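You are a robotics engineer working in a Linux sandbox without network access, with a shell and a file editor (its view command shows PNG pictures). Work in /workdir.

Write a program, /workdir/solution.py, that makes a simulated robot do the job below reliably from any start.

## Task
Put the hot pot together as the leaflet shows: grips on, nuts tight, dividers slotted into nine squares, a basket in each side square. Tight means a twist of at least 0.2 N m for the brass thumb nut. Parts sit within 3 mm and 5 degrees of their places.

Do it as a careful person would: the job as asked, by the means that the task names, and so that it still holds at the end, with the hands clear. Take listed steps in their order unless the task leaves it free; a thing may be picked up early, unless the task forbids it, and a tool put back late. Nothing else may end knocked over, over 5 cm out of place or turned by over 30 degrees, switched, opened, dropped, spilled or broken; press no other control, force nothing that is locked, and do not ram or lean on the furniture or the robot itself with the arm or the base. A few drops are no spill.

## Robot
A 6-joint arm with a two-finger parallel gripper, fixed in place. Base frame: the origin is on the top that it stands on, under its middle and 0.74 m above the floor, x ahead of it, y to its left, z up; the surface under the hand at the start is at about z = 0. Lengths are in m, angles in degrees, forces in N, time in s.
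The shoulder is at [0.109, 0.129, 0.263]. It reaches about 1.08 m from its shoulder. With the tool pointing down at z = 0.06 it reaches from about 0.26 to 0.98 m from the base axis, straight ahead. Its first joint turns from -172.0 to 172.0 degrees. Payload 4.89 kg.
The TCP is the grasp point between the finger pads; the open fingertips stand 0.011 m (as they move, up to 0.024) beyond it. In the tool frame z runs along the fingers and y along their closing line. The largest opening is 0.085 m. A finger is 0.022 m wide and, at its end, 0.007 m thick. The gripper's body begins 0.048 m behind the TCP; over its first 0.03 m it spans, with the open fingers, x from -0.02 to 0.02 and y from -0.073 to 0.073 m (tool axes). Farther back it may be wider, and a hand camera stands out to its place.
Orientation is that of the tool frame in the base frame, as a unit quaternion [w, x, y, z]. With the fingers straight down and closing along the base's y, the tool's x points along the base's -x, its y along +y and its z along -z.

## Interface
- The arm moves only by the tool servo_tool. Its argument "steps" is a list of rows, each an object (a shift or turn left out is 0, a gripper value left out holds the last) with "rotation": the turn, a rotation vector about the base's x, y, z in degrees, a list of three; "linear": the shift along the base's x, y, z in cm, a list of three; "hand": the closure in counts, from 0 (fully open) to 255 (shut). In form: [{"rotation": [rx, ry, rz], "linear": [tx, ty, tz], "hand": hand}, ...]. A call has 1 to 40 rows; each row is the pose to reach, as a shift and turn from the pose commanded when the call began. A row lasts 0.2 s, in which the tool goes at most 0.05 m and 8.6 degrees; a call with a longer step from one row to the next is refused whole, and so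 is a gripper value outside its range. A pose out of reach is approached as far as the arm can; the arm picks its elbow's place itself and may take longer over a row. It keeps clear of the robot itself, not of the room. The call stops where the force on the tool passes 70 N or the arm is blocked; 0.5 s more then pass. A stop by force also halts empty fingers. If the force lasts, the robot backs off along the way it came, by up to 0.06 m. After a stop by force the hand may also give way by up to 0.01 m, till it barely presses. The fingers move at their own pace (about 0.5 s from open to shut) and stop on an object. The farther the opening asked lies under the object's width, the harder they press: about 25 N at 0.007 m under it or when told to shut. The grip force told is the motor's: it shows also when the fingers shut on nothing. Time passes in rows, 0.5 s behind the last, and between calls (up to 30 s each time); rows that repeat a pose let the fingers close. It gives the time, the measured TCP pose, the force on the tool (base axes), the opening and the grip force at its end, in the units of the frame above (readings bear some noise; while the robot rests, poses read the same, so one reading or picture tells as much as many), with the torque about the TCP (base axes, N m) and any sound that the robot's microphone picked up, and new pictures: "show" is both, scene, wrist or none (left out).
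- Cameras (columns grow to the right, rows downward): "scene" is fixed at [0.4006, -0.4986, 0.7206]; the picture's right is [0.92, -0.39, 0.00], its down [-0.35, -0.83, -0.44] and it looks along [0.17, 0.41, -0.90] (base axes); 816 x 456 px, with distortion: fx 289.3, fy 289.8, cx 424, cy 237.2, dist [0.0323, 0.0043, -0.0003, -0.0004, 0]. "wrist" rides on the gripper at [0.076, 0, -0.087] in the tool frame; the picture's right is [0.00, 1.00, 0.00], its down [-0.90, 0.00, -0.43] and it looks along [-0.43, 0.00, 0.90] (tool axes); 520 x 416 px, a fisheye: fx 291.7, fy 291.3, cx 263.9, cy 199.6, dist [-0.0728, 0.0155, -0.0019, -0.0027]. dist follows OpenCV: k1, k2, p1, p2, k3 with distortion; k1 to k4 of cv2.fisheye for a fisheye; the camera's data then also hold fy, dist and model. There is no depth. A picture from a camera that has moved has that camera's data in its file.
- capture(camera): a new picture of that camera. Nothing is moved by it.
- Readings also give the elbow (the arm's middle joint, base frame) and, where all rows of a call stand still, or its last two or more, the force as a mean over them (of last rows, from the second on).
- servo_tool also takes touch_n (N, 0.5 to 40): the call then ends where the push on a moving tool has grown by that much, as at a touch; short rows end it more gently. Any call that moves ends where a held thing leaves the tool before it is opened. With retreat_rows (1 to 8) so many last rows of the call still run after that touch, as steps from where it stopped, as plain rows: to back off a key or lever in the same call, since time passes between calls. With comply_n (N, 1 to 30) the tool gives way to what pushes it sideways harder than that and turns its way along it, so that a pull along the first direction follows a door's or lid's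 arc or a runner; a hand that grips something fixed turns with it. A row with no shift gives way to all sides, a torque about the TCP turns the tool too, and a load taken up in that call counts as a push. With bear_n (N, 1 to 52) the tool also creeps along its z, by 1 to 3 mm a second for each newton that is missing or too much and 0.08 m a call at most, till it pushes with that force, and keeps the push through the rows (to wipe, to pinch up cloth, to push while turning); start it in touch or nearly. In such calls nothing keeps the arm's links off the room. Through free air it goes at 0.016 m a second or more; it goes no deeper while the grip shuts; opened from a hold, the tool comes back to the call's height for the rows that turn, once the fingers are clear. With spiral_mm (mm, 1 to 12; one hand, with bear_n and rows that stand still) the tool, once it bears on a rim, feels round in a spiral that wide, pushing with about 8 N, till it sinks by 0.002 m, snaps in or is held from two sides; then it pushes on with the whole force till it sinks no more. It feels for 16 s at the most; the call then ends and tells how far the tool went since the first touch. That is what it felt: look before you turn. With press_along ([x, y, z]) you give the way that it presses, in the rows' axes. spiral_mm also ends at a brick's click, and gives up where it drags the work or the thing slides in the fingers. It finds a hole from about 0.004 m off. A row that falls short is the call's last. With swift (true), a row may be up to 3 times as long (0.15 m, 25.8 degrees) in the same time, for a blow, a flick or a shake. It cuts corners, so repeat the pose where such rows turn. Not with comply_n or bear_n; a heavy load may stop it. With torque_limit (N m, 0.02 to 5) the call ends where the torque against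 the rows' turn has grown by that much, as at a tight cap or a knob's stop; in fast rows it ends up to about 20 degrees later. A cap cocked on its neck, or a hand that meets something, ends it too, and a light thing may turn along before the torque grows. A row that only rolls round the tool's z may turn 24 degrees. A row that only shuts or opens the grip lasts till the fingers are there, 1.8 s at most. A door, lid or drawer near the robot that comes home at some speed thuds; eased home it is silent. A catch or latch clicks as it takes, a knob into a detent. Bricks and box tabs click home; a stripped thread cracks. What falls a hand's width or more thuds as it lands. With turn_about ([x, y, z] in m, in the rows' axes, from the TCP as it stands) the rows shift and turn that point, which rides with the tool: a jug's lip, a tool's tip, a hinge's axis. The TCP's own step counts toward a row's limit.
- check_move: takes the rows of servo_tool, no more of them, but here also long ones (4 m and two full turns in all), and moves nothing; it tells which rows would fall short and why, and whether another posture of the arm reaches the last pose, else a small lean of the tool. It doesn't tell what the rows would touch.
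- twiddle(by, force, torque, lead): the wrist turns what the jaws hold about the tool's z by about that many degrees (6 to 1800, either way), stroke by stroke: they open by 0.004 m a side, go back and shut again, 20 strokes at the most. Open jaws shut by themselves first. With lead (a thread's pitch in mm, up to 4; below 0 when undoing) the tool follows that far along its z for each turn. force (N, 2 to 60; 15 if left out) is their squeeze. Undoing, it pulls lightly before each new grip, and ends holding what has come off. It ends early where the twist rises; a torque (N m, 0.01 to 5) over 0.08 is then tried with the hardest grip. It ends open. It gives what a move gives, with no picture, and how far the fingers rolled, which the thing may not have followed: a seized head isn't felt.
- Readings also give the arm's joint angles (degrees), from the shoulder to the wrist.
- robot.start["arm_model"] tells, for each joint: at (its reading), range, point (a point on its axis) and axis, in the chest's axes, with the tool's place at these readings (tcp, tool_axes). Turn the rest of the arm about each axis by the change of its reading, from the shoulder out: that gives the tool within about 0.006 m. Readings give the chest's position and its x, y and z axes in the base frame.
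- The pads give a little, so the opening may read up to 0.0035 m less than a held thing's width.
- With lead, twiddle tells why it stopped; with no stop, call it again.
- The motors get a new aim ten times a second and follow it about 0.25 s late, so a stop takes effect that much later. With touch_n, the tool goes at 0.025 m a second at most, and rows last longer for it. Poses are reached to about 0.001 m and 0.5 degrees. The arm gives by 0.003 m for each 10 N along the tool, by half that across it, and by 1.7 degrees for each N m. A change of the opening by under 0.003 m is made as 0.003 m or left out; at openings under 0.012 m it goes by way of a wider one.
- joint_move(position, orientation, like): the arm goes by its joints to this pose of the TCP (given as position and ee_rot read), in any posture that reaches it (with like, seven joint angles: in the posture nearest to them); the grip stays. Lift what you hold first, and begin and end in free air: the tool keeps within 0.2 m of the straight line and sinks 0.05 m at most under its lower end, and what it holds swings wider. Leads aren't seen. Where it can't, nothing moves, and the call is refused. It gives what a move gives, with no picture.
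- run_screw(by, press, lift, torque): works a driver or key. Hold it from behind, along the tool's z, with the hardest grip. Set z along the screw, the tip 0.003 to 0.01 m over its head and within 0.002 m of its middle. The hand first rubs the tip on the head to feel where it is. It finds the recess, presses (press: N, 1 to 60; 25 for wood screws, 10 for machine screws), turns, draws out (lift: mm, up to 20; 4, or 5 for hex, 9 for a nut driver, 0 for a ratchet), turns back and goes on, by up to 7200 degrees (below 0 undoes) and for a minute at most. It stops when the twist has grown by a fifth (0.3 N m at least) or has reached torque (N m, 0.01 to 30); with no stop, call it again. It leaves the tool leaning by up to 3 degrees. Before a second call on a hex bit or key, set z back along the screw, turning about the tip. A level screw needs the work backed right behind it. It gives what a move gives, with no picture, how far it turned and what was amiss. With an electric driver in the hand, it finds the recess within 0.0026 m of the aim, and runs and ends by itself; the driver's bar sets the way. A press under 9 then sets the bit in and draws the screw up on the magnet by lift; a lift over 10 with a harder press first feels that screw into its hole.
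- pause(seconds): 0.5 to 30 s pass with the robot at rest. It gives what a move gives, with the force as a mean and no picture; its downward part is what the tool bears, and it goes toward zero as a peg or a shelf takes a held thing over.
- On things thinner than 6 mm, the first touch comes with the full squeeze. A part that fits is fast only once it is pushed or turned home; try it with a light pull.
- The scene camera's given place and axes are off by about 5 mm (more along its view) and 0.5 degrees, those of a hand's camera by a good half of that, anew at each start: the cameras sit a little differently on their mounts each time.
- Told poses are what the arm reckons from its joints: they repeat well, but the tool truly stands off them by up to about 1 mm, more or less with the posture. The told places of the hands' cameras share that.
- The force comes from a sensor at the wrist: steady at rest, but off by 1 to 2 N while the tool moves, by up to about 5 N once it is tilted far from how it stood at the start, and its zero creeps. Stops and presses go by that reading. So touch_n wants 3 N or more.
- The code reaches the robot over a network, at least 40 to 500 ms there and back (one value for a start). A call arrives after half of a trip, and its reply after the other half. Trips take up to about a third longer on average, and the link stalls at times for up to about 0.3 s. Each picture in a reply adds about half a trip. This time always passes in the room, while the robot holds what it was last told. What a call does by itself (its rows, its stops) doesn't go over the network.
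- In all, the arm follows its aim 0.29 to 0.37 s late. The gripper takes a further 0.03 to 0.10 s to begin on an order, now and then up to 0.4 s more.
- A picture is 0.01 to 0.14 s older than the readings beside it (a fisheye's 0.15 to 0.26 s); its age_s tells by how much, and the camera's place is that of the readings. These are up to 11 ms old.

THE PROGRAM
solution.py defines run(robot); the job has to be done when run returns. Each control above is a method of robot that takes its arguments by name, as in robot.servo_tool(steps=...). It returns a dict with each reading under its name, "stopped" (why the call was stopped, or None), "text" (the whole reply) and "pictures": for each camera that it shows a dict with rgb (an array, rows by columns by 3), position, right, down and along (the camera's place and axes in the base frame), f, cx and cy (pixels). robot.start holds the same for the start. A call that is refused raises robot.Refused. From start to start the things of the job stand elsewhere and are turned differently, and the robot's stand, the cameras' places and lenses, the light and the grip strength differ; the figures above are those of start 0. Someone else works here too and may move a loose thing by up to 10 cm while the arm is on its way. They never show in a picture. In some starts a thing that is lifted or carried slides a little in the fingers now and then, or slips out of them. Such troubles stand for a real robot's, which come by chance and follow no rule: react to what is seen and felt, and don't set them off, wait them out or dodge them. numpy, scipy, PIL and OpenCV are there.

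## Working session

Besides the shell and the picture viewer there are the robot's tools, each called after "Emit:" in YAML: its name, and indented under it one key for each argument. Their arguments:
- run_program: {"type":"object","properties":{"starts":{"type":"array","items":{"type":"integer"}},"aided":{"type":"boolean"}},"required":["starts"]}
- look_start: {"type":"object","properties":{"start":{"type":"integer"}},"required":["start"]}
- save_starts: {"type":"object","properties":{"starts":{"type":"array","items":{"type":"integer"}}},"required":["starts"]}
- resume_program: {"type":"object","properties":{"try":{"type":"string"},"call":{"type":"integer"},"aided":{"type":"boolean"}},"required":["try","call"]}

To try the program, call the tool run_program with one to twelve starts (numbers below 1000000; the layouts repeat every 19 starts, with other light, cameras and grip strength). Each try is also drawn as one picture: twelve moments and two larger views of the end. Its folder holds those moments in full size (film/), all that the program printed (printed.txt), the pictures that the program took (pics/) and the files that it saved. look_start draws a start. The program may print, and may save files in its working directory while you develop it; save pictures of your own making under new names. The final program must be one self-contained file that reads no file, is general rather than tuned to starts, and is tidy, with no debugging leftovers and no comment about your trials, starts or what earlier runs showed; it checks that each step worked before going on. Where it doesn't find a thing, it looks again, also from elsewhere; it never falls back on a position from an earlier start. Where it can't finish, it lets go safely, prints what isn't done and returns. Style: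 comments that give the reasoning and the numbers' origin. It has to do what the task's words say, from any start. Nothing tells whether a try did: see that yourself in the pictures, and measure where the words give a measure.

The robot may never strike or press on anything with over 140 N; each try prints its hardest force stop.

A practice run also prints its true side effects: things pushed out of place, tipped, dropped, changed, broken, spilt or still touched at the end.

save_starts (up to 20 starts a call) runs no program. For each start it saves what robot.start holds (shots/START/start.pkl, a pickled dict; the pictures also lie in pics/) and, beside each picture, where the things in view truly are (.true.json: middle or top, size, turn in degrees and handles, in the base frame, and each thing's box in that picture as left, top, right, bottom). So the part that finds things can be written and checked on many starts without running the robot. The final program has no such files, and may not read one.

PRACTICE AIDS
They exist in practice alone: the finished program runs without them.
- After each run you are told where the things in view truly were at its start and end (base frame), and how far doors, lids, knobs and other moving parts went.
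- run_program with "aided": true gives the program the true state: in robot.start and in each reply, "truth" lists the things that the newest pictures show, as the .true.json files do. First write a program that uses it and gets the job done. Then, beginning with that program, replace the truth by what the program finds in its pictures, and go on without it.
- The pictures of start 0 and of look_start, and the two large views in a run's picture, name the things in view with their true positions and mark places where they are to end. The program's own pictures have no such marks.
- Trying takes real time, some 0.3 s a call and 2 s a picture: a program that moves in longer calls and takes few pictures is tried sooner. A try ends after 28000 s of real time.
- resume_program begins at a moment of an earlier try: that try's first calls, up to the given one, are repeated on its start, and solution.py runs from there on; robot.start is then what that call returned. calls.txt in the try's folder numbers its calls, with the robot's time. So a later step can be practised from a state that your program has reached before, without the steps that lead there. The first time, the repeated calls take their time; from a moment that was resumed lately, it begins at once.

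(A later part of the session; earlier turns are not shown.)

```bash
cd /workdir/dev; cat src/70_take.py
```

```text
# ---------------------------------------------------------------------------------- taking things

# Where each kind is pinched: the height on it, and how far the fingertips go past that point. On
# flat things this leaves them 3 to 4 mm over the table.
PINCH = {"grip": (0.010, 0.0055), "nut": (0.011, 0.0055), "basket": (0.094, 0.013), "divider": (0.046, 0.012)}
HOVER = 0.07                                   # from here the open jaws frame a thing in the picture

# The pads leave a thing free along its x. It may also slide downward in them, and pivot a little.
IN_JAWS = spread(0.005, 0.001, 0.00002, 0.2, 0.02, 0.7)
SLIDING = spread(0.0002, 0.0002, 0.005, 0.3, 1.0, 0.7)


class Grasp:
    def __init__(self, thing, turn, pitch, width, opening, cost):
        height, past = PINCH[thing.kind]
        if height < 0.02:
            height += 0.009 * abs(math.sin(math.radians(pitch)))     # a leaning pad's corner dips
        yaw = thing.yaw + turn
        pinch = make_pose(thing.point([0, 0, height]), yaw, pitch)
        self.pose = shifted(pinch, (past - finger_reach(width)) * tool_axes(pinch)[:, 2])
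        self.turn, self.pitch, self.width, self.opening, self.cost = turn, pitch, width, opening, cost
        self.thing = thing
        self.posed = upright(thing.kind, thing.place, yaw) if thing.kind in ROUND_KINDS else thing

    def on(self, thing):
        return Grasp(thing, self.turn, self.pitch, self.width, self.opening, self.cost)


def grasps(thing):
    """Ways to take a thing. Leaning gains reach and gets round neighbours; it costs more towards
    the camera's side, where the camera comes low and sees the thing at a slant."""
    leans = {0: 0.0, -15: 1.0, -30: 2.0, 15: 2.0, -45: 3.5, 30: 4.0}
    if thing.kind == "divider":
        leans = {-20: 0.0, -30: 1.0, -40: 3.0}     # so that the camera sees its near end
        jaws = [(0, 0.002, 0.016, 0.0)]
    elif thing.kind == "grip":
        jaws = [(0, 2 * GRIP_HALF[1], 0.046, 0.0), (90, 2 * GRIP_HALF[0], 0.085, 3.0)]
    else:
        width = 2 * (NUT_RADIUS if thing.kind == "nut" else KNOB_RADIUS)
        jaws = [(turn, width, 0.042, 0.0) for turn in range(0, 180, 15)]
    return [Grasp(thing, turn + flip, pitch, width, opening, cost + leans[pitch])
            for turn, width, opening, cost in jaws for flip in (0, 180) for pitch in leans]


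def in_tool(thing, pose):
    axes = tool_axes(pose)
    return Thing(thing.kind, (thing.place - pose[:3]) @ axes, axes.T @ thing.axes)


def tool_pose(held, seat):
    """The tool pose that brings a held thing onto its seat."""
    axes = seat.axes @ held.axes.T
    return pose_of(seat.place - axes @ held.place, axes)


class Picker(Bench):
    """Takes things from the table and keeps track of how they lie in the jaws."""

    def turning(self, poses):
        """How far the wrist has to turn to each pose, in half turns."""
        now = to_polar(self.arm.pose)[3]
        return np.array([abs(to_polar(pose)[3] - now) for pose in poses]) / 180.0

    def seat_costs(self, held, opening, seats):
        """For each of these seats, how awkward it is to bring a thing held like this there."""
        poses = np.array([tool_pose(held, seat) for seat in seats])
        balls = hand_balls(opening)
        body = balls[balls[:, 2] < -0.03]
        gaps = np.min([clearance(poses, body, self.blocks()), clearance(poses, balls, self.blocks(but=[self.pot])),
                       clearance(raised(poses, 0.09), balls, self.blocks())], axis=0)
        return np.where(gaps > 0.001, 100.0 * np.maximum(0.0, 0.02 - gaps) + self.turning(poses), np.inf)

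    def best_grasp(self, things, seats, blocks_for):
        """The easiest grasp on any of these things with which it can also be put in place."""
        options = []
        for thing in things:
            blocks = blocks_for(thing)
            for opening, group in itertools.groupby(grasps(thing), lambda grasp: grasp.opening):
                group = list(group)
                poses = np.array([grasp.pose for grasp in group])
                gaps = np.min([clearance(raised(poses, lift), hand_balls(opening), blocks)
                               for lift in (0.0, HOVER / 2, HOVER, 0.13)], axis=0)
                costs = 250.0 * np.maximum(0.0, 0.015 - gaps) + self.turning(poses)
                options += [(grasp.cost + cost, grasp) for grasp, cost, gap in zip(group, costs, gaps) if gap > 0.002]
        for _, grasp in sorted(options, key=lambda option: option[0]):
            held = in_tool(grasp.posed, grasp.pose)
            if (np.isfinite(self.seat_costs(held, grasp.width + 0.012, seats)).any()
                    and self.way(self.arm.pose, raised(grasp.pose, HOVER), hand_balls(grasp.opening)) is not None):
                return grasp
        return None

    def close_on(self, grasp):
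        """Comes down from the hover pose, shuts the jaws and checks what they hold by its width."""
        if self.arm.feel(grasp.pose, 8.0, pace=0.005):
            self.arm.straight(raised(self.arm.pose, HOVER))
            raise Astray(f"the hand met something on its way down to the {grasp.thing.kind}", grasp.thing.place)
        self.arm.settle_on(grasp.pose)
        if not self.arm.shut_on(grasp.width, over=0.003):
            width = self.arm.opening
            self.arm.jaws(grasp.opening)
            self.arm.straight(raised(grasp.pose, HOVER))
            raise Astray(f"the jaws shut to {width * 1000:.1f} mm, which is no {grasp.thing.kind}", grasp.thing.place)
        note('grasp', grasp.thing, grasp.turn, grasp.pitch)  #DBG
        self.width = self.arm.opening
        # The pads bring the thing into their middle and into line with them.
        held = in_tool(grasp.posed, self.arm.pose)
        planned = in_tool(grasp.posed, grasp.pose)
        self.held = Thing(held.kind, held.place * [1, 0, 1], planned.axes)

    def lift_away(self):
        """Lifts a part from the table. Some stand near its edge or at the end of the arm's reach,
        where one that fell could not be got back; so it goes up at a slant towards the pot, where
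        its neighbours leave room for that."""
        start = self.arm.pose
        towards, most = bearing(self.pot.place - start[:3]), np.clip(apart(start, self.pot.place) - 0.25, 0.0, 0.2)
        for share, turn in itertools.product((1.0, 0.6, 0.3), (0, 20, -20, 40, -40)):
            top = shifted(start, 0.11 * UP + share * most * heading(towards + turn))
            rows = in_rows(np.vstack([start, np.linspace(raised(start, 0.015), top, 10)]))
            if is_free(rows, start, self.balls(), self.blocks(), 0.02):
                note('lift away', share * most, turn)  #DBG
                self.arm.follow(rows)
                return
        self.arm.straight(raised(start, 0.11))

    def fetch_part(self, kind, seats):
        """Picks up a grip, a nut or a basket. Since things may be moved at any time, it is looked
        at from above with its neighbours, and once more between the open jaws."""
        def of_kind():
            return [part for part in self.parts if part.kind == kind]

        def choose(parts):
            return self.best_grasp(parts, seats, lambda part: self.blocks(but=[part]))

        looked, doubts = None, 0
        for _ in range(10):
            if not self.search(of_kind):
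                raise Astray(f"no {kind} stands on the table", self.pot.place)
            grasp = choose([part for part in of_kind() if looked is not None and apart(part.place, looked) < 0.03])
            grasp = grasp or choose(of_kind())
            spot = (grasp.thing if grasp else of_kind()[0]).place
            if looked is None or apart(spot, looked) > 0.03:
                yaws = grasp.pose[3] + TURNS if grasp else None
                self.update_parts([self.look_at(spot, 0.33, yaws)], spot, 0.2)
                looked = spot
                continue
            if not grasp:
                break
            self.arm.jaws(grasp.opening)
            self.travel([raised(grasp.pose, HOVER)])
            seen, share, _ = fit([self.arm.look()], grasp.posed, ON_TABLE, (14, 6, 3))
            note('hover', seen, share, (seen.place - grasp.thing.place) * 1e3)  #DBG
            if share < 0.4:
                looked, doubts = None, doubts + 1
                if doubts > 2:
                    break
                continue
            grasp.thing.place = seen.place * [1, 1, 0]
            if kind not in ROUND_KINDS:
                grasp.thing.axes = level_axes(seen.yaw)
            if apart(seen.place, spot) < 0.006:
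                self.parts.remove(grasp.thing)
                self.close_on(grasp.on(grasp.thing))
                self.held = self.seen_in_jaws(self.arm.look(), IN_JAWS)[0]
                self.lift_away()
                return
        self.parts = [part for part in self.parts if apart(part.place, spot) > 0.015]
        raise Astray(f"the {kind} does not stand so that it can be taken as usual", spot)

    def find_dividers(self):
        """The dividers in the rack, each with whether its slots seem to be up. The look is repeated
        from another side till it is squarely on the rack and has all their ends in sight."""
        for attempt in range(4):
            if not self.search(lambda: self.rack):
                raise Trouble("the rack is nowhere to be seen")
            aim = self.rack
            yaws = sorted(aim.yaw + np.arange(0.0, 360.0, 90.0), key=lambda yaw: abs(wrap(yaw - self.arm.pose[3])))
            self.arm.jaws(0.085)
            view = self.look_at(aim.place + RACK_TOP * UP, 0.28, np.roll(yaws, -min(attempt, 1)), high=15.0)
            self.update_parts([view], aim.place, 0.2)
            lines, self.racked = spot_dividers([view], self.rack.place), []
            for _, place, yaw in lines:
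                divider = upright("divider", place + (RACK_TOP - DIVIDER_HEIGHT) * UP, yaw)
                shift, plain = divider_shift(view, divider)
                note('divider', divider.moved(np.array([shift, 0, 0, 0, 0, 0])), plain)  #DBG
                if plain > 0.3:
                    self.racked.append(divider.moved(np.array([shift, 0, 0, 0, 0, 0])))
            if self.racked:
                self.rack = rack_under(self.racked, self.rack.place)
                square = apart(self.rack.place, aim.place) < 0.04 and abs(wrap(self.rack.yaw - aim.yaw, 90.0)) < 20
                if attempt == 3 or (square and len(self.racked) == len(lines)):
                    return [(divider, slots_up(view, divider)) for divider in self.racked]
        raise Astray("no divider stands in the rack", self.rack.place)

    def hover_over(self, grasp):
        """Looks at a divider from just above. Tells whether its slots are up, or None if it is not
        in its place any more. This look and the last each tell its place along itself to 0.4 mm
        or so, and the guides leave 1.3 mm; the closer one counts a little more."""
        self.arm.jaws(grasp.opening)
        self.travel([raised(grasp.pose, HOVER)])
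        view, ends = self.arm.look(), (near_end(grasp.thing, self.arm.axes),)
        shift, plain = divider_shift(view, grasp.thing, ends)
        note('hover', shift * 1e3, plain)  #DBG
        if plain < 0.3 or abs(shift) > 0.004:
            return None
        grasp.thing.place = grasp.thing.point([0.6 * shift, 0.0, 0.0])
        return slots_up(view, grasp.thing, ends)

    def take_divider(self, grasp):
        self.racked.remove(grasp.thing)
        self.emptied = grasp
        self.close_on(grasp)

    def divider_grasp(self, dividers, among, seats):
        def blocks_for(divider):
            return self.blocks(but=[self.rack]) + [b for other in among if other is not divider for b in blocks_of(other)]

        return self.best_grasp(dividers, seats, blocks_for)

    def within_reach(self, seats, way=np.zeros(3)):
        """Those of the rack's dividers that the hand could take if the rack were moved by `way`."""
        moved = [Thing("divider", divider.place + way, divider.axes) for divider in self.racked]
        return [divider for divider, there in zip(self.racked, moved) if self.divider_grasp([there], moved, seats)]

    def slide_rack(self, way):
        """Moves the rack by the divider that is held in it: as far along `way` as the arm reaches,
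        and as leaves the rack 1 cm off everything else."""
        shifts = np.linspace(0.0, 1.0, 13)[1:, None] * way
        blocks, rack = self.blocks(but=[self.rack]), self.rack.point(box(DIVIDER_HALF, 0.08, 0.01, 0.06))
        free = clearance(shifted(self.arm.pose, shifts), hand_balls(0.016), blocks) > 0.002
        outline = np.linspace(rack[:, None], rack[None], 9).reshape(-1, 3)
        free &= distance(outline + shifts[:, None], blocks + STAND).min(1) > 0.01
        if free[0]:
            start = self.arm.point
            self.arm.feel(shifted(self.arm.pose, shifts[np.cumprod(free).sum() - 1]), 20.0)
            moved = (self.arm.point - start) * [1, 1, 0]
            note('slid rack', moved * 1e3, self.arm.reading['ft_force'])  #DBG
            self.dragged += moved
            for thing in (self.rack, *self.racked):
                thing.place = thing.place + moved
            self.arm.straight(shifted(self.arm.pose, -0.001 * unit(way)))       # off the posts again

    def bring_rack_in_reach(self, seats):
        """The hand can only lean along a divider, so those that stand crosswise may be too far or
        too near for it. It then moves the rack by one that it can take; tells whether it did."""
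        handles = self.within_reach(seats)
        if len(handles) in (0, len(self.racked)):
            return False
        ways = [shift * self.rack.axes[:, 1] for shift in (0.0, 0.02, -0.02, 0.04, -0.04, 0.07, -0.07)]
        way = max(ways, key=lambda way: len(self.within_reach(seats, way)))
        if not way.any():
            return False
        leading = max(handles, key=lambda divider: divider.place @ way)
        grasp = self.divider_grasp([leading], self.racked, seats)
        if self.hover_over(grasp) is not None:
            self.take_divider(grasp)
            self.slide_rack(way + 0.01 * unit(way))
            self.let_go()
        return True

    def fetch_divider(self, up, seats):
        """Picks up a divider that has its slots up, or down. The look from close by decides that.
        Before the last one is lifted out, it takes the rack back to its place."""
        other_way = []
        for attempt in range(6):
            dividers = [(divider, seems_up) for divider, seems_up in self.find_dividers()
                        if all(apart(divider.place, place) > 0.01 for place in other_way)]
            if not dividers:
                raise Astray(f"the rack holds no divider with its slots {'up' if up else 'down'}", self.rack.place)
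            if attempt < 2 and not other_way and self.bring_rack_in_reach(seats):
                continue
            likely = [divider for divider, seems_up in dividers if seems_up == up]
            grasp = self.divider_grasp(likely or [divider for divider, _ in dividers], self.racked, seats)
            is_up = self.hover_over(grasp) if grasp else None
            if is_up == up:
                self.take_divider(grasp)
                if len(self.fitted("divider")) == 3 and self.dragged.any():
                    self.slide_rack(-self.dragged)
                self.arm.straight(raised(self.arm.pose, 0.11))
                return
            if is_up is not None:
                other_way.append(grasp.thing.place)
        raise Trouble("no divider could be taken from the rack")

    def let_go(self):
        """Opens just far enough to come free, and backs away upward."""
        self.held = None
        self.arm.jaws(min(0.085, max(self.width + 0.010, 0.014)))
        self.arm.straight(raised(self.arm.pose, HOVER))

    def load(self, held):
        """A held thing in the base frame."""
        return Thing(held.kind, self.arm.point + self.arm.axes @ held.place, self.arm.axes @ held.axes)

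    def seen_in_jaws(self, view, leeway, lower=0.0):
        """How the held thing lies by this picture, and how well that fits. Where it fits badly,
        what was thought before stands."""
        if abs(self.held.axes[1, 0]) > 0.7:                # held by its ends
            leeway = leeway[[1, 0, 2, 4, 3, 5]]
        load = self.load(self.held)
        load.place[2] -= lower
        seen, share, _ = fit([view], load, leeway, (10, 5, 2))
        seen = in_tool(seen, self.arm.pose)
        pivot = Rotation.from_matrix(seen.axes @ self.held.axes.T).as_rotvec() * [0, 1, 0]
        note('load', seen.kind, lower, (seen.place - self.held.place) * 1e3, np.degrees(pivot[1]), share)  #DBG
        if share < 0.4:
            return self.held, 0.0
        return Thing(seen.kind, seen.place * [1, 0, 1], Rotation.from_rotvec(pivot).as_matrix() @ self.held.axes), share

    def see_slide(self, view):
        """Follows a held grip that has slid down in the jaws."""
        seen, _ = max((self.seen_in_jaws(view, SLIDING, lower) for lower in (0.0, 0.005)), key=lambda fitted: fitted[1])
        if np.linalg.norm(seen.place - self.held.place) > 0.001:
            note('SLID')  #DBG
            self.held = seen


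def rack_under(dividers, near):
    """The rack that has these dividers in its slots, and lies nearest to a rough place."""
    yaw = dividers[0].yaw + np.median([wrap(divider.yaw - dividers[0].yaw, 180.0) for divider in dividers])
    along, across, _ = (np.array([divider.place - near for divider in dividers]) @ level_axes(yaw)).T
    middles = [across.min() - slot for slot in RACK_SLOTS]
    middle = min(middles, key=lambda m: abs(m) + 10.0 * max(0.0, across.max() - m - RACK_SLOTS[-1] - 0.01))
    return upright("rack", near + level_axes(yaw) @ [np.median(along), middle, 0.0], yaw)


def near_end(divider, axes):
    """The sign of the divider's end that lies on the camera's side of the tool."""
    return int(np.sign(divider.axes[:, 0] @ axes[:, 0]))
```

```bash
cd /workdir/dev; cat src/50_measure.py src/60_cell.py
```

```text
# ---------------------------------------------------------------------------------- measuring

def circle(radius, count, middle_x=0.0):
    """Points on a level circle, and the outward direction at each."""
    out = heading(np.arange(count) * 360.0 / count)
    return out * radius + [middle_x, 0.0, 0.0], out


def sides(start, end, outward, count):
    """Points on a level line and on its mirror image through the origin."""
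    points, out = np.linspace([*start, 0.0], [*end, 0.0], count), np.tile([*outward, 0.0], (count, 1))
    return np.vstack([points, -points]), np.vstack([out, -out])


def silhouette(eye, curve, low, high, rounding=0.0):
    """The outline of an upright prism with rounded edges: its lower edge where a side faces the
    eye, else its upper one. Rows of (point, direction along the edge, direction outward)."""
    points, out = curve
    facing = ((eye - points) * out).sum(1) > 0
    core = points - rounding * out + np.where(facing, low + rounding, high - rounding)[:, None] * UP
    along = np.cross(UP, out)
    normal = unit(np.cross(along, core - eye))
    normal *= np.sign((normal * out).sum(1))[:, None]
    return np.stack([core + rounding * normal, along, normal], 1)


def hole(eye, radius, middle_x, top):
    points, out = circle(radius, 16, middle_x)
    return silhouette(eye, (points, -out), top, top)


def pot_outline(eye, grips):
    """The rim where the table shows behind it, and what is bare of the lugs. The first grip
    goes on the lug at +x."""
    points, out = circle(RIM_RADIUS, 180)
    clear = (out @ eye < RIM_RADIUS - 0.016) & (np.abs(points[:, 1]) > LUG_HALF_WIDTH)
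    curves = [sides((0.121, y), (0.157, y), (0, np.sign(y)), 28) for y in (LUG_HALF_WIDTH, -LUG_HALF_WIDTH)]
    curves.append(sides((LUG_END, -0.029), (LUG_END, 0.029), (1, 0), 24))
    lugs = np.vstack([silhouette(eye, curve, LUG_TOP - 0.003, LUG_TOP) for curve in curves])
    x = lugs[:, 0, 0]
    bare = (np.abs(x) < STUD_X - GRIP_HALF[1] - 0.002) | (grips == 0) | ((grips == 1) & (x < 0))
    return np.vstack([silhouette(eye, (points[clear], out[clear]), 0.0, RIM_TOP, 0.0064), lugs[bare]])


def grip_outline(eye):
    x, y = GRIP_HALF
    curves = [sides((0.004 - x, y), (x - 0.004, y), (0, 1), 24), sides((x, 0.003 - y), (x, y - 0.003), (1, 0), 16)]
    return np.vstack([silhouette(eye, curve, 0.0, GRIP_HEIGHT) for curve in curves]
                     + [hole(eye, 0.0032 if k else 0.0036, k * HOLE_PITCH, GRIP_HEIGHT) for k in (-1, 0, 1)])


def nut_outline(eye):
    return np.vstack([silhouette(eye, circle(NUT_RADIUS, 64), NUT_COLLAR, NUT_HEIGHT, 0.001),
                      hole(eye, 0.003, 0.0, NUT_HEIGHT)])


def knob_outline(eye):
    return silhouette(eye, circle(KNOB_RADIUS, 36), KNOB_FOOT, KNOB_TOP, 0.006)


def basket_outline(eye):
    rim = silhouette(eye, circle(BASKET_RADIUS, 96), BASKET_RIM - 0.0024, BASKET_RIM, 0.0012)
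    return np.vstack([knob_outline(eye), rim])


# For each kind: its outline, a mix of red, green and blue that is higher on it than beside it,
# and the least step in that mix that counts as its edge (about a third of the step in good light).
NOT_GREEN = (0.5, -1.0, 0.5)
POT_KINDS = ("pot", "pot with one grip", "pot with two grips")
OUTLINES = {**{kind: (functools.partial(pot_outline, grips=grips), NOT_GREEN, 9.0)
               for grips, kind in enumerate(POT_KINDS)},
            "grip": (grip_outline, (1.0, -1.0, 0.0), 8.0),
            "nut": (nut_outline, (1.0, 0.0, -1.0), 14.0),
            "basket": (basket_outline, (1.0, -1.0, 0.0), 10.0),
            "knob": (knob_outline, (1.0, -1.0, 0.0), 15.0)}


def trace(view, thing, reach):
    """Looks for the thing's outline within `reach` pixels of where it should show. Returns the
    outline's points that were found, the pixels and normals there, and how many were in sight."""
    outline, mix, least = OUTLINES[thing.kind]
    points, along, out = np.moveaxis(outline((view.place - thing.place) @ thing.axes), 1, 0)
    pixels = view.project(thing.point(points))
    tangent = unit(view.project(thing.point(points + 1e-4 * along)) - pixels)
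    normal = tangent[:, ::-1] * [1, -1]
    normal *= np.sign(((view.project(thing.point(points + 1e-4 * out)) - pixels) * normal).sum(1))[:, None]

    offsets = np.arange(-reach - 4.0, reach + 4.1, 0.5)
    across = pixels[:, None] + normal[:, None] * offsets[:, None]
    image = view.rgb @ np.float32(mix)
    if thing.kind in POT_KINDS:
        image[view.burnt] = np.nan                     # glare on the steel spreads past its edge
    profile = np.mean([view.at(image, across + side * tangent[:, None]) for side in (-1, 0, 1)], axis=0)
    in_sight = np.isfinite(profile[:, np.abs(offsets) < 4.1]).all(1)

    # The edge is the strongest step down; its place follows from the area under that step.
    windows = np.lib.stride_tricks.sliding_window_view(profile, 17, axis=1)
    drop = np.nan_to_num(windows[..., 2:8].mean(-1) - windows[..., 9:15].mean(-1), nan=-1.0)
    best = drop.argmax(1)
    window = windows[np.arange(len(best)), best]
    inside, outside = window[:, 1:4].mean(1), window[:, 13:16].mean(1)
    step = np.maximum(inside - outside, 1e-6)
    shift = 0.5 * (((window[:, 4:13] - outside[:, None]) / step[:, None]).sum(1) - 4.5)
    found = (step > least) & (np.abs(shift) < 1.0)
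    edges = pixels + normal * (offsets[best + 8] + shift)[:, None]
    return points[found], edges[found], normal[found], in_sight.sum()


def spread(x, y, z, about_x, about_y, about_z):
    """How far a thing may be from where it is thought to be, along and about its own axes."""
    return np.array([x, y, z, *np.radians([about_x, about_y, about_z])])


ON_TABLE = spread(0.02, 0.02, 0.0001, 0.005, 0.005, 10.0)
UNTURNED = spread(0.02, 0.02, 0.0001, 0.005, 0.005, 0.3)
MOUNT = spread(0.003, 0.003, 0.003, 0.3, 0.3, 0.3)     # as the robot's description gives it


def softened(miss):
    """A miss as it counts in a least-squares fit in which the large ones hardly matter."""
    return np.sign(miss) * np.sqrt(np.log1p(miss ** 2))


def fit(views, thing, leeway, reaches=(8, 4, 2), calibrate=False):
    """Moves a thing, and with `calibrate` also the camera's mount, till its outline lies on the
    edges in the pictures. Returns the thing, the share of the outline that then lies within a
    pixel of an edge, and the mount."""
    scale = np.concatenate([leeway, MOUNT]) if calibrate else leeway
    state = np.zeros(len(scale))
    for reach in reaches:
        traces = [trace(view, thing.moved(state * scale), reach) for view in views]

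        def misses(state):
            moved = thing.moved(state * scale)
            for view in views if calibrate else ():
                view.set_mount(state[6:] * MOUNT)
            return np.concatenate([((view.project(moved.point(points)) - edges) * normals).sum(1)
                                   for view, (points, edges, normals, _) in zip(views, traces)])

        def costs(state):
            # Edges are good to about half a pixel; those much farther off are someone else's.
            soft = max(0.5, reach / 5)
            return np.concatenate([softened(misses(state) / soft), state])

        state = least_squares(costs, state, max_nfev=25).x
    share = (np.abs(misses(state)) < 1.0).sum() / max(20, sum(t[3] for t in traces))
    return thing.moved(state * scale), share, (state * scale)[6:]


def top_edge(view, divider, along):
    """Colours across a divider's top edge, 5 mm to either side, at these places along it. The
    band lies at the foot of the 3 mm chamfers, where the divider has its full length."""
    x, y = np.meshgrid(along, np.arange(-0.005, 0.0051, 0.0005))
    points = divider.point(np.stack([x, y, np.full_like(x, DIVIDER_HEIGHT - 0.003)], -1))
    return np.stack([view.read(view.rgb[..., channel], points) for channel in range(3)], -1)


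def divider_shift(view, divider, ends=(1, -1)):
    """How far along itself a divider stands from where it is thought to be, by the given ends of
    its top edge, and how plainly (0 to 1) they show. The edge differs from both its sides."""
    shifts = np.arange(-0.034, 0.0341, 0.00025)
    step = np.repeat([1.0, -1.0], 16) / 16             # 4 mm of edge, then 4 mm without
    scores = []
    for end in ends:
        band = top_edge(view, divider, end * DIVIDER_HALF + shifts)
        band = np.stack([band.mean(-1), 3.0 * band @ NOT_GREEN], -1)
        contrast = np.minimum(*[np.linalg.norm(band[7:14] - side, axis=-1) for side in (band[:7], band[14:])])
        shows = ramp(contrast.max(0), 12.0, 36.0)
        scores.append(np.nan_to_num(np.correlate(shows, end * step, "valid")))
    score = (np.mean(scores, 0) + np.min(scores, 0)) / 2
    best = score.argmax()
    return shifts[best + 15] + 0.000125, score[best]


def slots_up(view, divider, ends=(1, -1)):
    """Whether the top edge is broken at the slots towards these ends. An open slot shows the wooden
    rack, and has under half of the steel's blue; a mere reflection seldom takes a quarter."""
    def dip(end):
        along = end * SLOT_X + np.arange(-0.012, 0.0121, 0.0005)
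        blue = np.convolve(np.nan_to_num(top_edge(view, divider, along)[6:15, :, 2]).max(0), np.ones(3) / 3, "valid")
        return 1.0 - blue[13:-13].min() / max(1.0, min(blue[:8].mean(), blue[-8:].mean()))

    note('dip', [dip(end) for end in ends])  #DBG
    return np.mean([dip(end) for end in ends]) > 0.3


# ---------------------------------------------------------------------------------- the bench

CAMERA = np.array([0.076, 0.0, -0.087])        # the hand camera in the tool's axes
OVER_ALL = 0.40                                # a TCP height that clears even the leaflet
OVER_PARTS = KNOB_TOP + 0.02                   # what travels lower may meet a basket that was moved
TURNS = np.array([0, 20, -20, 45, -45, 90, -90, 135, -135, 180])    # to try, the smallest first


class Bench:
    """What is known of the things on the table, and moving and looking among them."""

    def __init__(self, robot):
        self.robot = robot
        self.arm = Arm(robot)
        self.pot = self.rack = None
        self.room = []             # the leaflet and the wall behind it
        self.overview = []         # the first pictures of the table
        self.parts = []            # grips, nuts and baskets that stand on the table
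        self.racked = []           # the dividers in the rack
        self.emptied = None        # the grasp with which the last one was taken from there
        self.filled = []           # the pot's seats that have their parts
        self.lost = None           # a spot near which a part has gone astray
        self.stray = None          # that part, any way up, once it has been seen
        self.dragged = np.zeros(3)  # how far the rack was pulled from its place
        self.held = None           # in the tool's axes

    def fitted(self, *kinds):
        return [seat.on(self.pot)[0] for seat in self.filled if seat.kind in kinds]

    def blocks(self, but=()):
        things = [self.pot, self.rack, *self.room, *self.parts, *self.fitted("basket")]
        return ([b for thing in things if thing and thing not in but for b in blocks_of(thing)]
                + ([block_round(self.stray)] if self.stray and self.stray not in but else []))

    def details(self):
        """The same obstacles, but with the pot and the rack piece by piece, and without the stray."""
        things = [*self.room, *self.parts, *self.racked, *self.fitted(*SKINS)]
        return ([b for thing in things for b in blocks_of(thing)]
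                + [b for thing in (self.pot, self.rack) if thing for b in details_of(thing)])

    def balls(self):
        hand = hand_balls(self.arm.opening)
        return np.vstack([hand, load_balls(self.held)]) if self.held else hand

    def way(self, start, goal, balls):
        hang = max((balls[:, 3] - balls[:, :3] @ tool_axes(pose)[2]).max() for pose in (start, goal))
        return route(start, goal, balls, self.blocks(), OVER_PARTS + hang)

    def travel(self, goals):
        """Goes to the first of these poses that the arm can get to; returns its index."""
        goals, balls, stops = np.array(goals), self.balls(), 0
        for index in np.flatnonzero(clearance(goals, balls, self.blocks()) > 0.002):
            rows = self.way(self.arm.pose, goals[index], balls)
            if rows is None:
                continue
            try:
                self.arm.follow(rows)
                return index
            except Stuck as stuck:
                note('STUCK', stuck)  #DBG
                stops += 1
                if stops > 1 or "out of reach" not in str(stuck):
                    raise
        raise NoWay("the arm has no free way there")

    def look_at(self, target, away, yaws=None, tilts=(0, 15, 30, 45), high=10.0):
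        """A picture of a point from `away`, with the first of these tilts and yaws that the arm
        can get to. The camera looks 25 degrees ahead of the fingers, which hide the picture's
        lower half; so the target is put `high` degrees above the picture's middle."""
        goals = []
        for tilt, yaw in itertools.product(tilts, self.arm.pose[3] + TURNS if yaws is None else yaws):
            pose = make_pose(target, yaw, tilt + high - 25.0)
            sight = heading(yaw) * math.sin(math.radians(tilt)) - UP * math.cos(math.radians(tilt))
            goals.append(shifted(pose, -away * sight - tool_axes(pose) @ CAMERA))
        self.travel(goals)
        return self.arm.look()

    def look_round(self, point):
        """Four pictures from above a point, which show the table to about 0.55 m round it."""
        swing = posture(make_pose(point, 0.0)[None])[1][0]
        views = []
        for turn in (-135, -45, 45, 135):
            with contextlib.suppress(NoWay):
                self.travel([make_pose(point, swing + turn)])
                views.append(self.arm.look())
        return views or [self.arm.look()]

    def rise(self):
        """Goes up from the start pose. Far round to its right, the arm also has to swing forward
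        to get its elbow past the pole."""
        start = to_polar(self.arm.pose)
        for swing in range(0, 45, 5):
            rows = polar_path([start, above(start + [0, swing, 0, 0, 0, 0], OVER_ALL)])
            if is_free(rows, self.arm.pose, self.balls(), [], 0.015):
                self.arm.follow(rows)
                return

    def survey(self):
        """Finds the pot, the leaflet and the parts, and the true mount of the hand camera."""
        self.rise()
        self.arm.jaws(0.085)
        views = self.find_pot()
        self.see_room(views)

        # Pictures from two heights tell the camera's shift on its mount from its tilt, and those
        # with the pot far to one side tell its roll. As told, the camera is 3 mm off, and the
        # grips' holes have 0.6 mm of play. The room to stand aside is along the leaflet.
        facing = self.room[0].yaw if self.room else bearing(self.pot.place)
        stations = [(turn, side) for turn, sides in ((0, (-1, 0, 1)), (180, (1, 0, -1))) for side in sides]
        for turn, side in stations:
            spot = self.pot.point([0, 0, 0.06]) + 0.2 * side * heading(facing + 90.0)
            with contextlib.suppress(NoWay):           # the other stations will do
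                views.append(self.look_at(spot, 0.28, facing + turn + TURNS, (15, 0, 30)))
        self.pot, share, self.arm.mount = fit(views, self.pot, ON_TABLE, (12, 6, 3, 2), calibrate=True)
        note('calib', self.pot, share, self.arm.mount[:3] * 1e3, np.degrees(self.arm.mount[3:]), *self.room)  #DBG
        self.arm.find_bias()
        note('bias', self.arm.bias * 1e3)  #DBG
        if share < 0.45:
            raise Trouble("the pot's outline does not fit the pictures")
        self.overview = views
        self.see_room(views)
        self.update_parts(views, self.pot.place, 0.62)

    def see_room(self, views):
        for _, place, yaw in spot_leaflets(views, self.pot.place)[:1]:
            leaflet = upright("leaflet", place, yaw)
            self.room = [leaflet, spot_wall(views, leaflet)]

    def find_pot(self):
        """From above, a pot scores about 0.75 and other things about 0.3; from afar they are closer.
        The arm only moves over a sure one, or else over the best that it saw from where it started."""
        room = (SHOULDER, 0.9)
        found = spot_pots([View(self.robot.capture(camera="scene")["pictures"]["scene"])], *room)
        if not found or found[0][0] < 0.55:
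            found = sorted(found + spot_pots(self.look_round(self.arm.point), *room), key=lambda f: -f[0])
        for _, place, _ in found[:4]:
            views = self.look_round(place + OVER_ALL * UP)
            for score, place, yaw in spot_pots(views, place, 0.35)[:1]:
                note('pot', score, found[0][0])  #DBG
                if score > 0.45:
                    self.pot = upright("pot", place, yaw)
                    return views
        raise Trouble("the pot was not found")

    def update_parts(self, views, centre, half):
        """Takes over what these pictures show within `half` of a point, and forgets things that
        they ought to show there but do not."""
        def in_sight(thing):
            top = thing.point([0, 0, PATCHES[thing.kind][1]])[None, None]
            return apart(thing.place, centre) < half - 0.01 and any(
                np.isfinite(view.read(view.rgb[..., 0], top)).all() for view in views)

        fixed = [b for thing in (self.pot, *self.room) for b in blocks_of(thing)]
        if not self.rack or apart(self.rack.place, centre) < half:
            # Its dividers hide much of the rack, so its colour gives its place only within 4 cm.
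            for _, place, _ in spot_parts(views, "rack", centre, half, fixed)[:1]:
                if not self.rack or apart(place, self.rack.place) > 0.05:
                    self.rack = upright("rack", place, self.rack.yaw if self.rack else 0.0)
        if self.rack:
            fixed.append(block(self.rack.place, 0.0, 0.0, 0.0, RACK_TOP, 0.1))
        for kind in LOOSE_KINDS:
            elsewhere = [part.point(BODIES[kind]) for part in (*self.fitted(kind), self.stray) if part and part.kind == kind]
            found = spot_parts([view.without(elsewhere) for view in views], kind, centre, half, fixed)
            note('spot', kind, [(round(s, 2), *p[:2].round(3).tolist(), int(y)) for s, p, y in found])  #DBG
            seen = [upright(kind, place, yaw) for _, place, yaw in found]
            self.parts = seen + [part for part in self.parts if part.kind != kind or not (
                in_sight(part) or any(apart(part.place, other.place) < 0.025 for other in seen))]
        note('rack', self.rack)  #DBG

    def table_pieces(self):
        """Spots round the pot from which, together, the whole table within reach shows."""
        spots = [self.pot.point(radius * heading(turn + 45 * radius))
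                 for radius, turn in itertools.product((0.25, 0.5), range(0, 360, 45))]
        blocks = STAND + [b for thing in self.room for b in blocks_of(thing)]
        return [spot for spot in spots if distance(spot, blocks) > 0.03 and apart(spot, SHOULDER) < 1.05]

    def search(self, found):
        """Looks over the table, piece by piece, till `found()` holds; tells whether it does."""
        for spot in self.table_pieces():
            if found():
                break
            with contextlib.suppress(NoWay):           # the other pieces overlap this one
                self.update_parts([self.look_at(spot, 0.38)], spot, 0.25)
        return found()
```

```bash
cd /workdir/dev; cat log.sh; cat chk.py; cat ed.py; cat src/dbg.py; cat src/t_state.py; for s in 87 86 89 82; do echo == $s; grep -n -E "sits basket|TROUBLE|== basket|== inspect" ../runs/056_start$s/log.txt | cut -c1-160; done
```

```text
#!/bin/bash
# log.sh start [grep pattern]
d=$(ls -d /workdir/runs/*_start$1 | tail -1)
grep -v 'spot \|rack rack' $d/log.txt | grep -E "${2:-.}" | cut -c1-${3:-200}
"""Reads 'truly, at the end' rows (start: x y yaw ...) from stdin and measures them against the pot."""
import sys,re,numpy as np
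for line in sys.stdin:
    if not line.strip(): continue
    name,rest=line.split(':',1)
    v=np.array(rest.split(),float); pot=v[:2]; P=v[2:].reshape(-1,2)   # dividers x4, baskets x4, grips x2, nuts x2
    u=P[10]-P[11]; u/=np.linalg.norm(u); R=np.array([u,[-u[1],u[0]]]); c=(P[10]+P[11])/2
    L=(P-c)@R.T
    def err(pts,seats): return max(min(np.linalg.norm(p-s) for s in seats) for p in pts)
    X=lambda r:[np.array(s,float) for s in ((r,0),(-r,0),(0,r),(0,-r))]
    print(name,'pot %.1f div %.1f basket %.1f grip %.1f'%(np.linalg.norm(pot-c),err(L[:4],X(36)),err(L[4:8],X(73.7)),err(L[8:10],X(146))))
def sub(f,a,b):
    f='/workdir/dev/src/'+f
    s=open(f).read(); assert s.count(a)==1,(f,a,s.count(a)); open(f,'w').write(s.replace(a,b))
def between(f,a,b,new):
    f='/workdir/dev/src/'+f
    s=open(f).read(); assert s.count(a)==1,(f,a,s.count(a)); i=s.index(a); j=s.index(b,i) if b else len(s)
    open(f,'w').write(s[:i]+new+s[j:])

_LOG = open('log.txt', 'w')
_ROBOT = {'n': 0, 'clock': 0}
def _fmt(x):
    if isinstance(x, Thing):
        return f"{x.kind}[{x.place[0]*1e3:.1f},{x.place[1]*1e3:.1f},{x.place[2]*1e3:.1f} yaw {x.yaw:.2f} tilt {np.degrees(x.axes[2,0]):.1f},{np.degrees(x.axes[2,1]):.1f}]"
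    if isinstance(x, (float, np.floating)): return f"{x:.4g}"
    if isinstance(x, np.ndarray): return np.array2string(x, precision=4 if np.abs(x).max(initial=0) < 1.5 else 2, suppress_small=True, max_line_width=300)
    if isinstance(x, (list, tuple)): return '(' + ' '.join(_fmt(y) for y in x) + ')'
    return str(x)
def note(*a):
    _LOG.write(f"[{_ROBOT['n']} {_ROBOT['clock']}] " + ' '.join(_fmt(x) for x in a) + '\n'); _LOG.flush()
class _Spy:
    def __init__(s, r): s._r = r; s.start = r.start; s.Refused = r.Refused; s.calls = []
    def __getattr__(s, name):
        f = getattr(s._r, name)
        def g(**kw):
            r = f(**kw); _ROBOT['n'] += 1; _ROBOT['clock'] = r.get('clock', _ROBOT['clock'])
            s.calls.append((_ROBOT['n'], name, kw, {k: ({c: {a: b for a, b in p.items() if a != 'rgb'} for c, p in v.items()} if k == 'pictures' else v) for k, v in r.items()}))
            if r.get('stopped'): note('  STOP', name, r['stopped'].replace('the force on the tool changed by as much as was asked','touch').split('; the commanded')[0], r.get('position'), r.get('ft_force'), r.get('opening'))
            snd = [l for l in r['text'].split('\n') if 'sound' in l or 'heard' in l]
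            if snd: note('  SOUND', snd)
            return r
        return g
_run = run
def run(robot):
    import pickle, time
    spy = _Spy(robot); t = time.process_time()
    try: _run(spy)
    finally:
        note('cpu', time.process_time() - t); pickle.dump(spy.calls, open('calls.pkl', 'wb'))

# practice only: let go of the load part way, to try the recovery
_INJ = {'left': None, 'plan': None, 'count': 0}
_close_on, _let_go = Picker.close_on, Fitter.let_go
def _close(s, grasp):
    _close_on(s, grasp)
    if _INJ['plan'] and grasp.thing.place[2] < 0.05:
        _INJ['left'] = _INJ['plan'](grasp.thing.kind)
        if _INJ['left'] is not None: note('ARMED', grasp.thing.kind, _INJ['left'])
Picker.close_on = _close
_servo = Arm.servo
def _servo_inj(s, rows, **o):
    if _INJ['left'] is not None and ('touch_n' in o or 'hand' in rows[0]): _INJ['left'] = None
    if _INJ['left'] is not None and 'linear' in rows[0]:
        p = np.array([[0, 0, 0]] + [r['linear'] for r in rows]) / 100
        d = np.cumsum(np.linalg.norm(np.diff(p, axis=0), axis=1))
        if d[-1] > _INJ['left']:
            k = min(int(np.argmax(d > _INJ['left'])) + 1, len(rows) - 1); _INJ['left'] = None
            rows = [dict(r) for r in rows[:k + 2]]
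            for r in rows[k:]: r['hand'] = float(np.interp(min(0.085, s.opening + 0.025), JAW_OPENINGS, JAW_COUNTS))
            with contextlib.suppress(Dropped): _servo(s, rows, **o)
            _servo(s, [{'hand': 255.0}] * 3)
            note('INJECTED', s.point)
            e = Dropped("it slipped out of the fingers", s.point); e.injected = True
            raise e
        _INJ['left'] -= d[-1]
    return _servo(s, rows, **o)
Arm.servo = _servo_inj

_measure = Rescuer.seat_under
def _dump(s, part, seats):
    import pickle
    T = lambda t: t and (t.kind, t.place.copy(), t.axes.copy())
    pickle.dump(dict(pot=T(s.pot), rack=T(s.rack), stray=T(s.stray), part=T(part), room=[T(t) for t in s.room], parts=[T(t) for t in s.parts],
        racked=[T(t) for t in s.racked], filled=[SEATS.index(x) for x in s.filled], bias=s.arm.bias, misses=s.misses, n=len(s.overview)), open('state%d.pkl' % _ROBOT['n'], 'wb'))
    return _measure(s, part, seats)
Rescuer.seat_under = _dump
def restore(robot, mount, bias, pot, room, rack, filled, parts=()):
    j = Job(robot); j.arm.mount = np.r_[np.array(mount[:3]) * 1e-3, np.radians(mount[3:])]; j.arm.bias[:2] = np.array(bias) * 1e-3; j.arm.take(j.arm.reading)
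    P = lambda kind, p: upright(kind, [p[0] * 1e-3, p[1] * 1e-3, 0], p[2])
    j.pot = P(POT_KINDS[min(2, filled)], pot); j.room = [P('leaflet', room[0]), P('wall', room[1])]; j.rack = P('rack', rack)
    j.filled = list(SEATS[:filled]); j.parts = [P(p[0], p[1:]) for p in parts]
    return j
def true_flat(j):
    return [(t['centre'], t['yaw'], t['tilt']) for t in j.arm.reading.get('truth', []) if t['name'] == 'divider' and 20 < t['tilt'] < 160]
== 87
196:[324 1082.7] == basket False None
212:[353 1143.7] sits basket 0.9722 [1.1768 0.0057 0.0115]
213:[353 1143.7] == basket False None
229:[382 1207.2] sits basket 1 [-0.2084 -1.1062  0.0115]
230:[382 1207.2] == basket False None
246:[407 1262.3] sits basket 1 [ 0.201  -0.3102  0.022 ]
247:[407 1262.3] == basket False None
263:[436 1324.9] sits basket 0.9412 [-0.19  1.61 -0.  ]
264:[436 1324.9] == inspect False None
267:[444 1341.8] sits basket 1 [ 1.3159  0.1284 -0.0006]
269:[446 1345.1] sits basket 1 [-0.109  -0.3377 -0.0017]
271:[448 1348.3] sits basket 1 [ 0.246  -0.451   0.0027]
273:[450 1351.6] sits basket 1 [-0.04  2.23  0.  ]
274:[450 1351.6] TROUBLE a basket has left its place
275:[450 1351.6] == basket True None
276:[450 1351.6] == basket False [ 0.6224 -0.2058  0.099 ]
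288:[472 1404.5] sits basket 1 [-0.65  2.03 -0.  ]
289:[472 1404.5] == inspect False None
292:[480 1421.1] sits basket 1 [1.4657 0.1257 0.0006]
294:[482 1424.3] sits basket 1 [-0.1324 -0.4076 -0.0018]
296:[484 1427.5] sits basket 1 [ 0.2275 -0.6558 -0.0006]
298:[486 1430.8] sits basket 1 [ 0.03  2.31 -0.  ]
299:[486 1430.8] TROUBLE a basket has left its place
300:[486 1430.8] == basket True None
301:[486 1430.8] == basket False [ 0.6225 -0.2055  0.099 ]
313:[511 1499.5] sits basket 1 [-0.49  2.04  0.  ]
314:[511 1499.5] == inspect False None
317:[519 1516.0] sits basket 1 [ 1.2869  0.1651 -0.0007]
319:[521 1519.2] sits basket 1 [-0.1884 -0.3862 -0.0007]
321:[523 1522.5] sits basket 1 [ 0.339  -0.625  -0.0017]
323:[525 1525.7] sits basket 1 [-0.21  2.17 -0.  ]
== 86
196:[307 1112.1] == basket False None
212:[336 1175.5] sits basket 0.8611 [ 0.3969 -1.1515  0.0177]
213:[336 1175.5] == basket False None
229:[365 1241.5] sits basket 0.9722 [ 1.1053 -0.9558 -0.006 ]
230:[365 1241.5] == basket False None
246:[390 1300.4] sits basket 0.9444 [-1.066  -0.6673 -0.0016]
247:[390 1300.4] == basket False None
263:[420 1369.9] sits basket 0.9444 [ 0.2937  0.2505 -0.0019]
264:[420 1369.9] == inspect False None
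267:[428 1387.8] sits basket 1 [-0.1279 -1.2116 -0.0004]
269:[430 1391.3] sits basket 1 [ 1.71 -0.75 -0.  ]
271:[432 1394.8] sits basket 1 [-1.2937 -0.0878 -0.0007]
273:[434 1398.3] sits basket 1 [ 0.2141 -0.0846 -0.0003]
== 89
156:[242 958.4] TROUBLE it slipped out of the fingers
232:[413 1444.6] TROUBLE it slipped out of the fingers
283:[499 1685.9] == basket False None
299:[528 1756.2] sits basket 0.9722 [-3.05 -0.09  0.02]
300:[528 1756.2] TROUBLE the basket does not sit in its place
301:[528 1756.2] == basket True [ 0.3808 -0.4783  0.004 ]
302:[529 1758.3] == basket False [ 0.3808 -0.4783  0.004 ]
314:[551 1820.4] sits basket 1 [-3.02  0.52 -0.  ]
322:[573 1879.4] == basket False [ 0.5581 -0.0555  0.0969]
327:[585 1917.5] == basket False None
343:[614 1992.6] sits basket 0.9444 [-0.1539 -0.2952 -0.006 ]
344:[614 1992.6] == basket False None
360:[643 2063.1] sits basket 1 [-0.2965 -0.6329  0.0229]
361:[643 2063.1] == basket False None
377:[672 2134.1] sits basket 1 [-0.7781  0.0339  0.0079]
378:[672 2134.1] == basket False None
394:[700 2204.1] sits basket 1 [-0.1931  0.164  -0.0016]
395:[700 2204.1] == inspect False None
398:[708 2224.2] sits basket 1 [ 0.1565  0.5821 -0.0017]
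400:[710 2228.2] sits basket 0.9722 [-1.2742 -1.1966 -0.0003]
402:[712 2232.2] sits basket 1 [-0.8531  0.7619 -0.0016]
404:[714 2236.2] sits basket 1 [-0.5531  0.7937 -0.0013]
== 82
183:[301 1038.5] == basket False None
199:[326 1097.0] sits basket 1 [-0.4073 -0.1311  0.025 ]
200:[326 1097.0] == basket False None
216:[355 1160.4] sits basket 1 [-0.0122 -0.0366 -0.0023]
217:[355 1160.4] == basket False None
233:[384 1225.4] sits basket 1 [-2.57  0.29  0.01]
234:[384 1225.4] TROUBLE the basket does not sit in its place
235:[384 1225.4] == basket True [ 0.3338 -0.6036  0.004 ]
236:[385 1227.2] == basket False [ 0.3338 -0.6036  0.004 ]
249:[407 1284.0] sits basket 1 [-1.98  0.87  0.01]
250:[407 1284.0] == basket False None
266:[436 1348.6] sits basket 1 [0.0292 0.5596 0.0013]
267:[436 1348.6] == inspect False None
270:[444 1366.6] sits basket 1 [-1.0479  0.1338  0.0054]
272:[446 1370.0] sits basket 1 [0.2926 0.0113 0.0029]
274:[448 1373.4] sits basket 1 [-1.87  0.94  0.01]
276:[450 1376.9] sits basket 1 [-0.7302  0.6078  0.0096]
```

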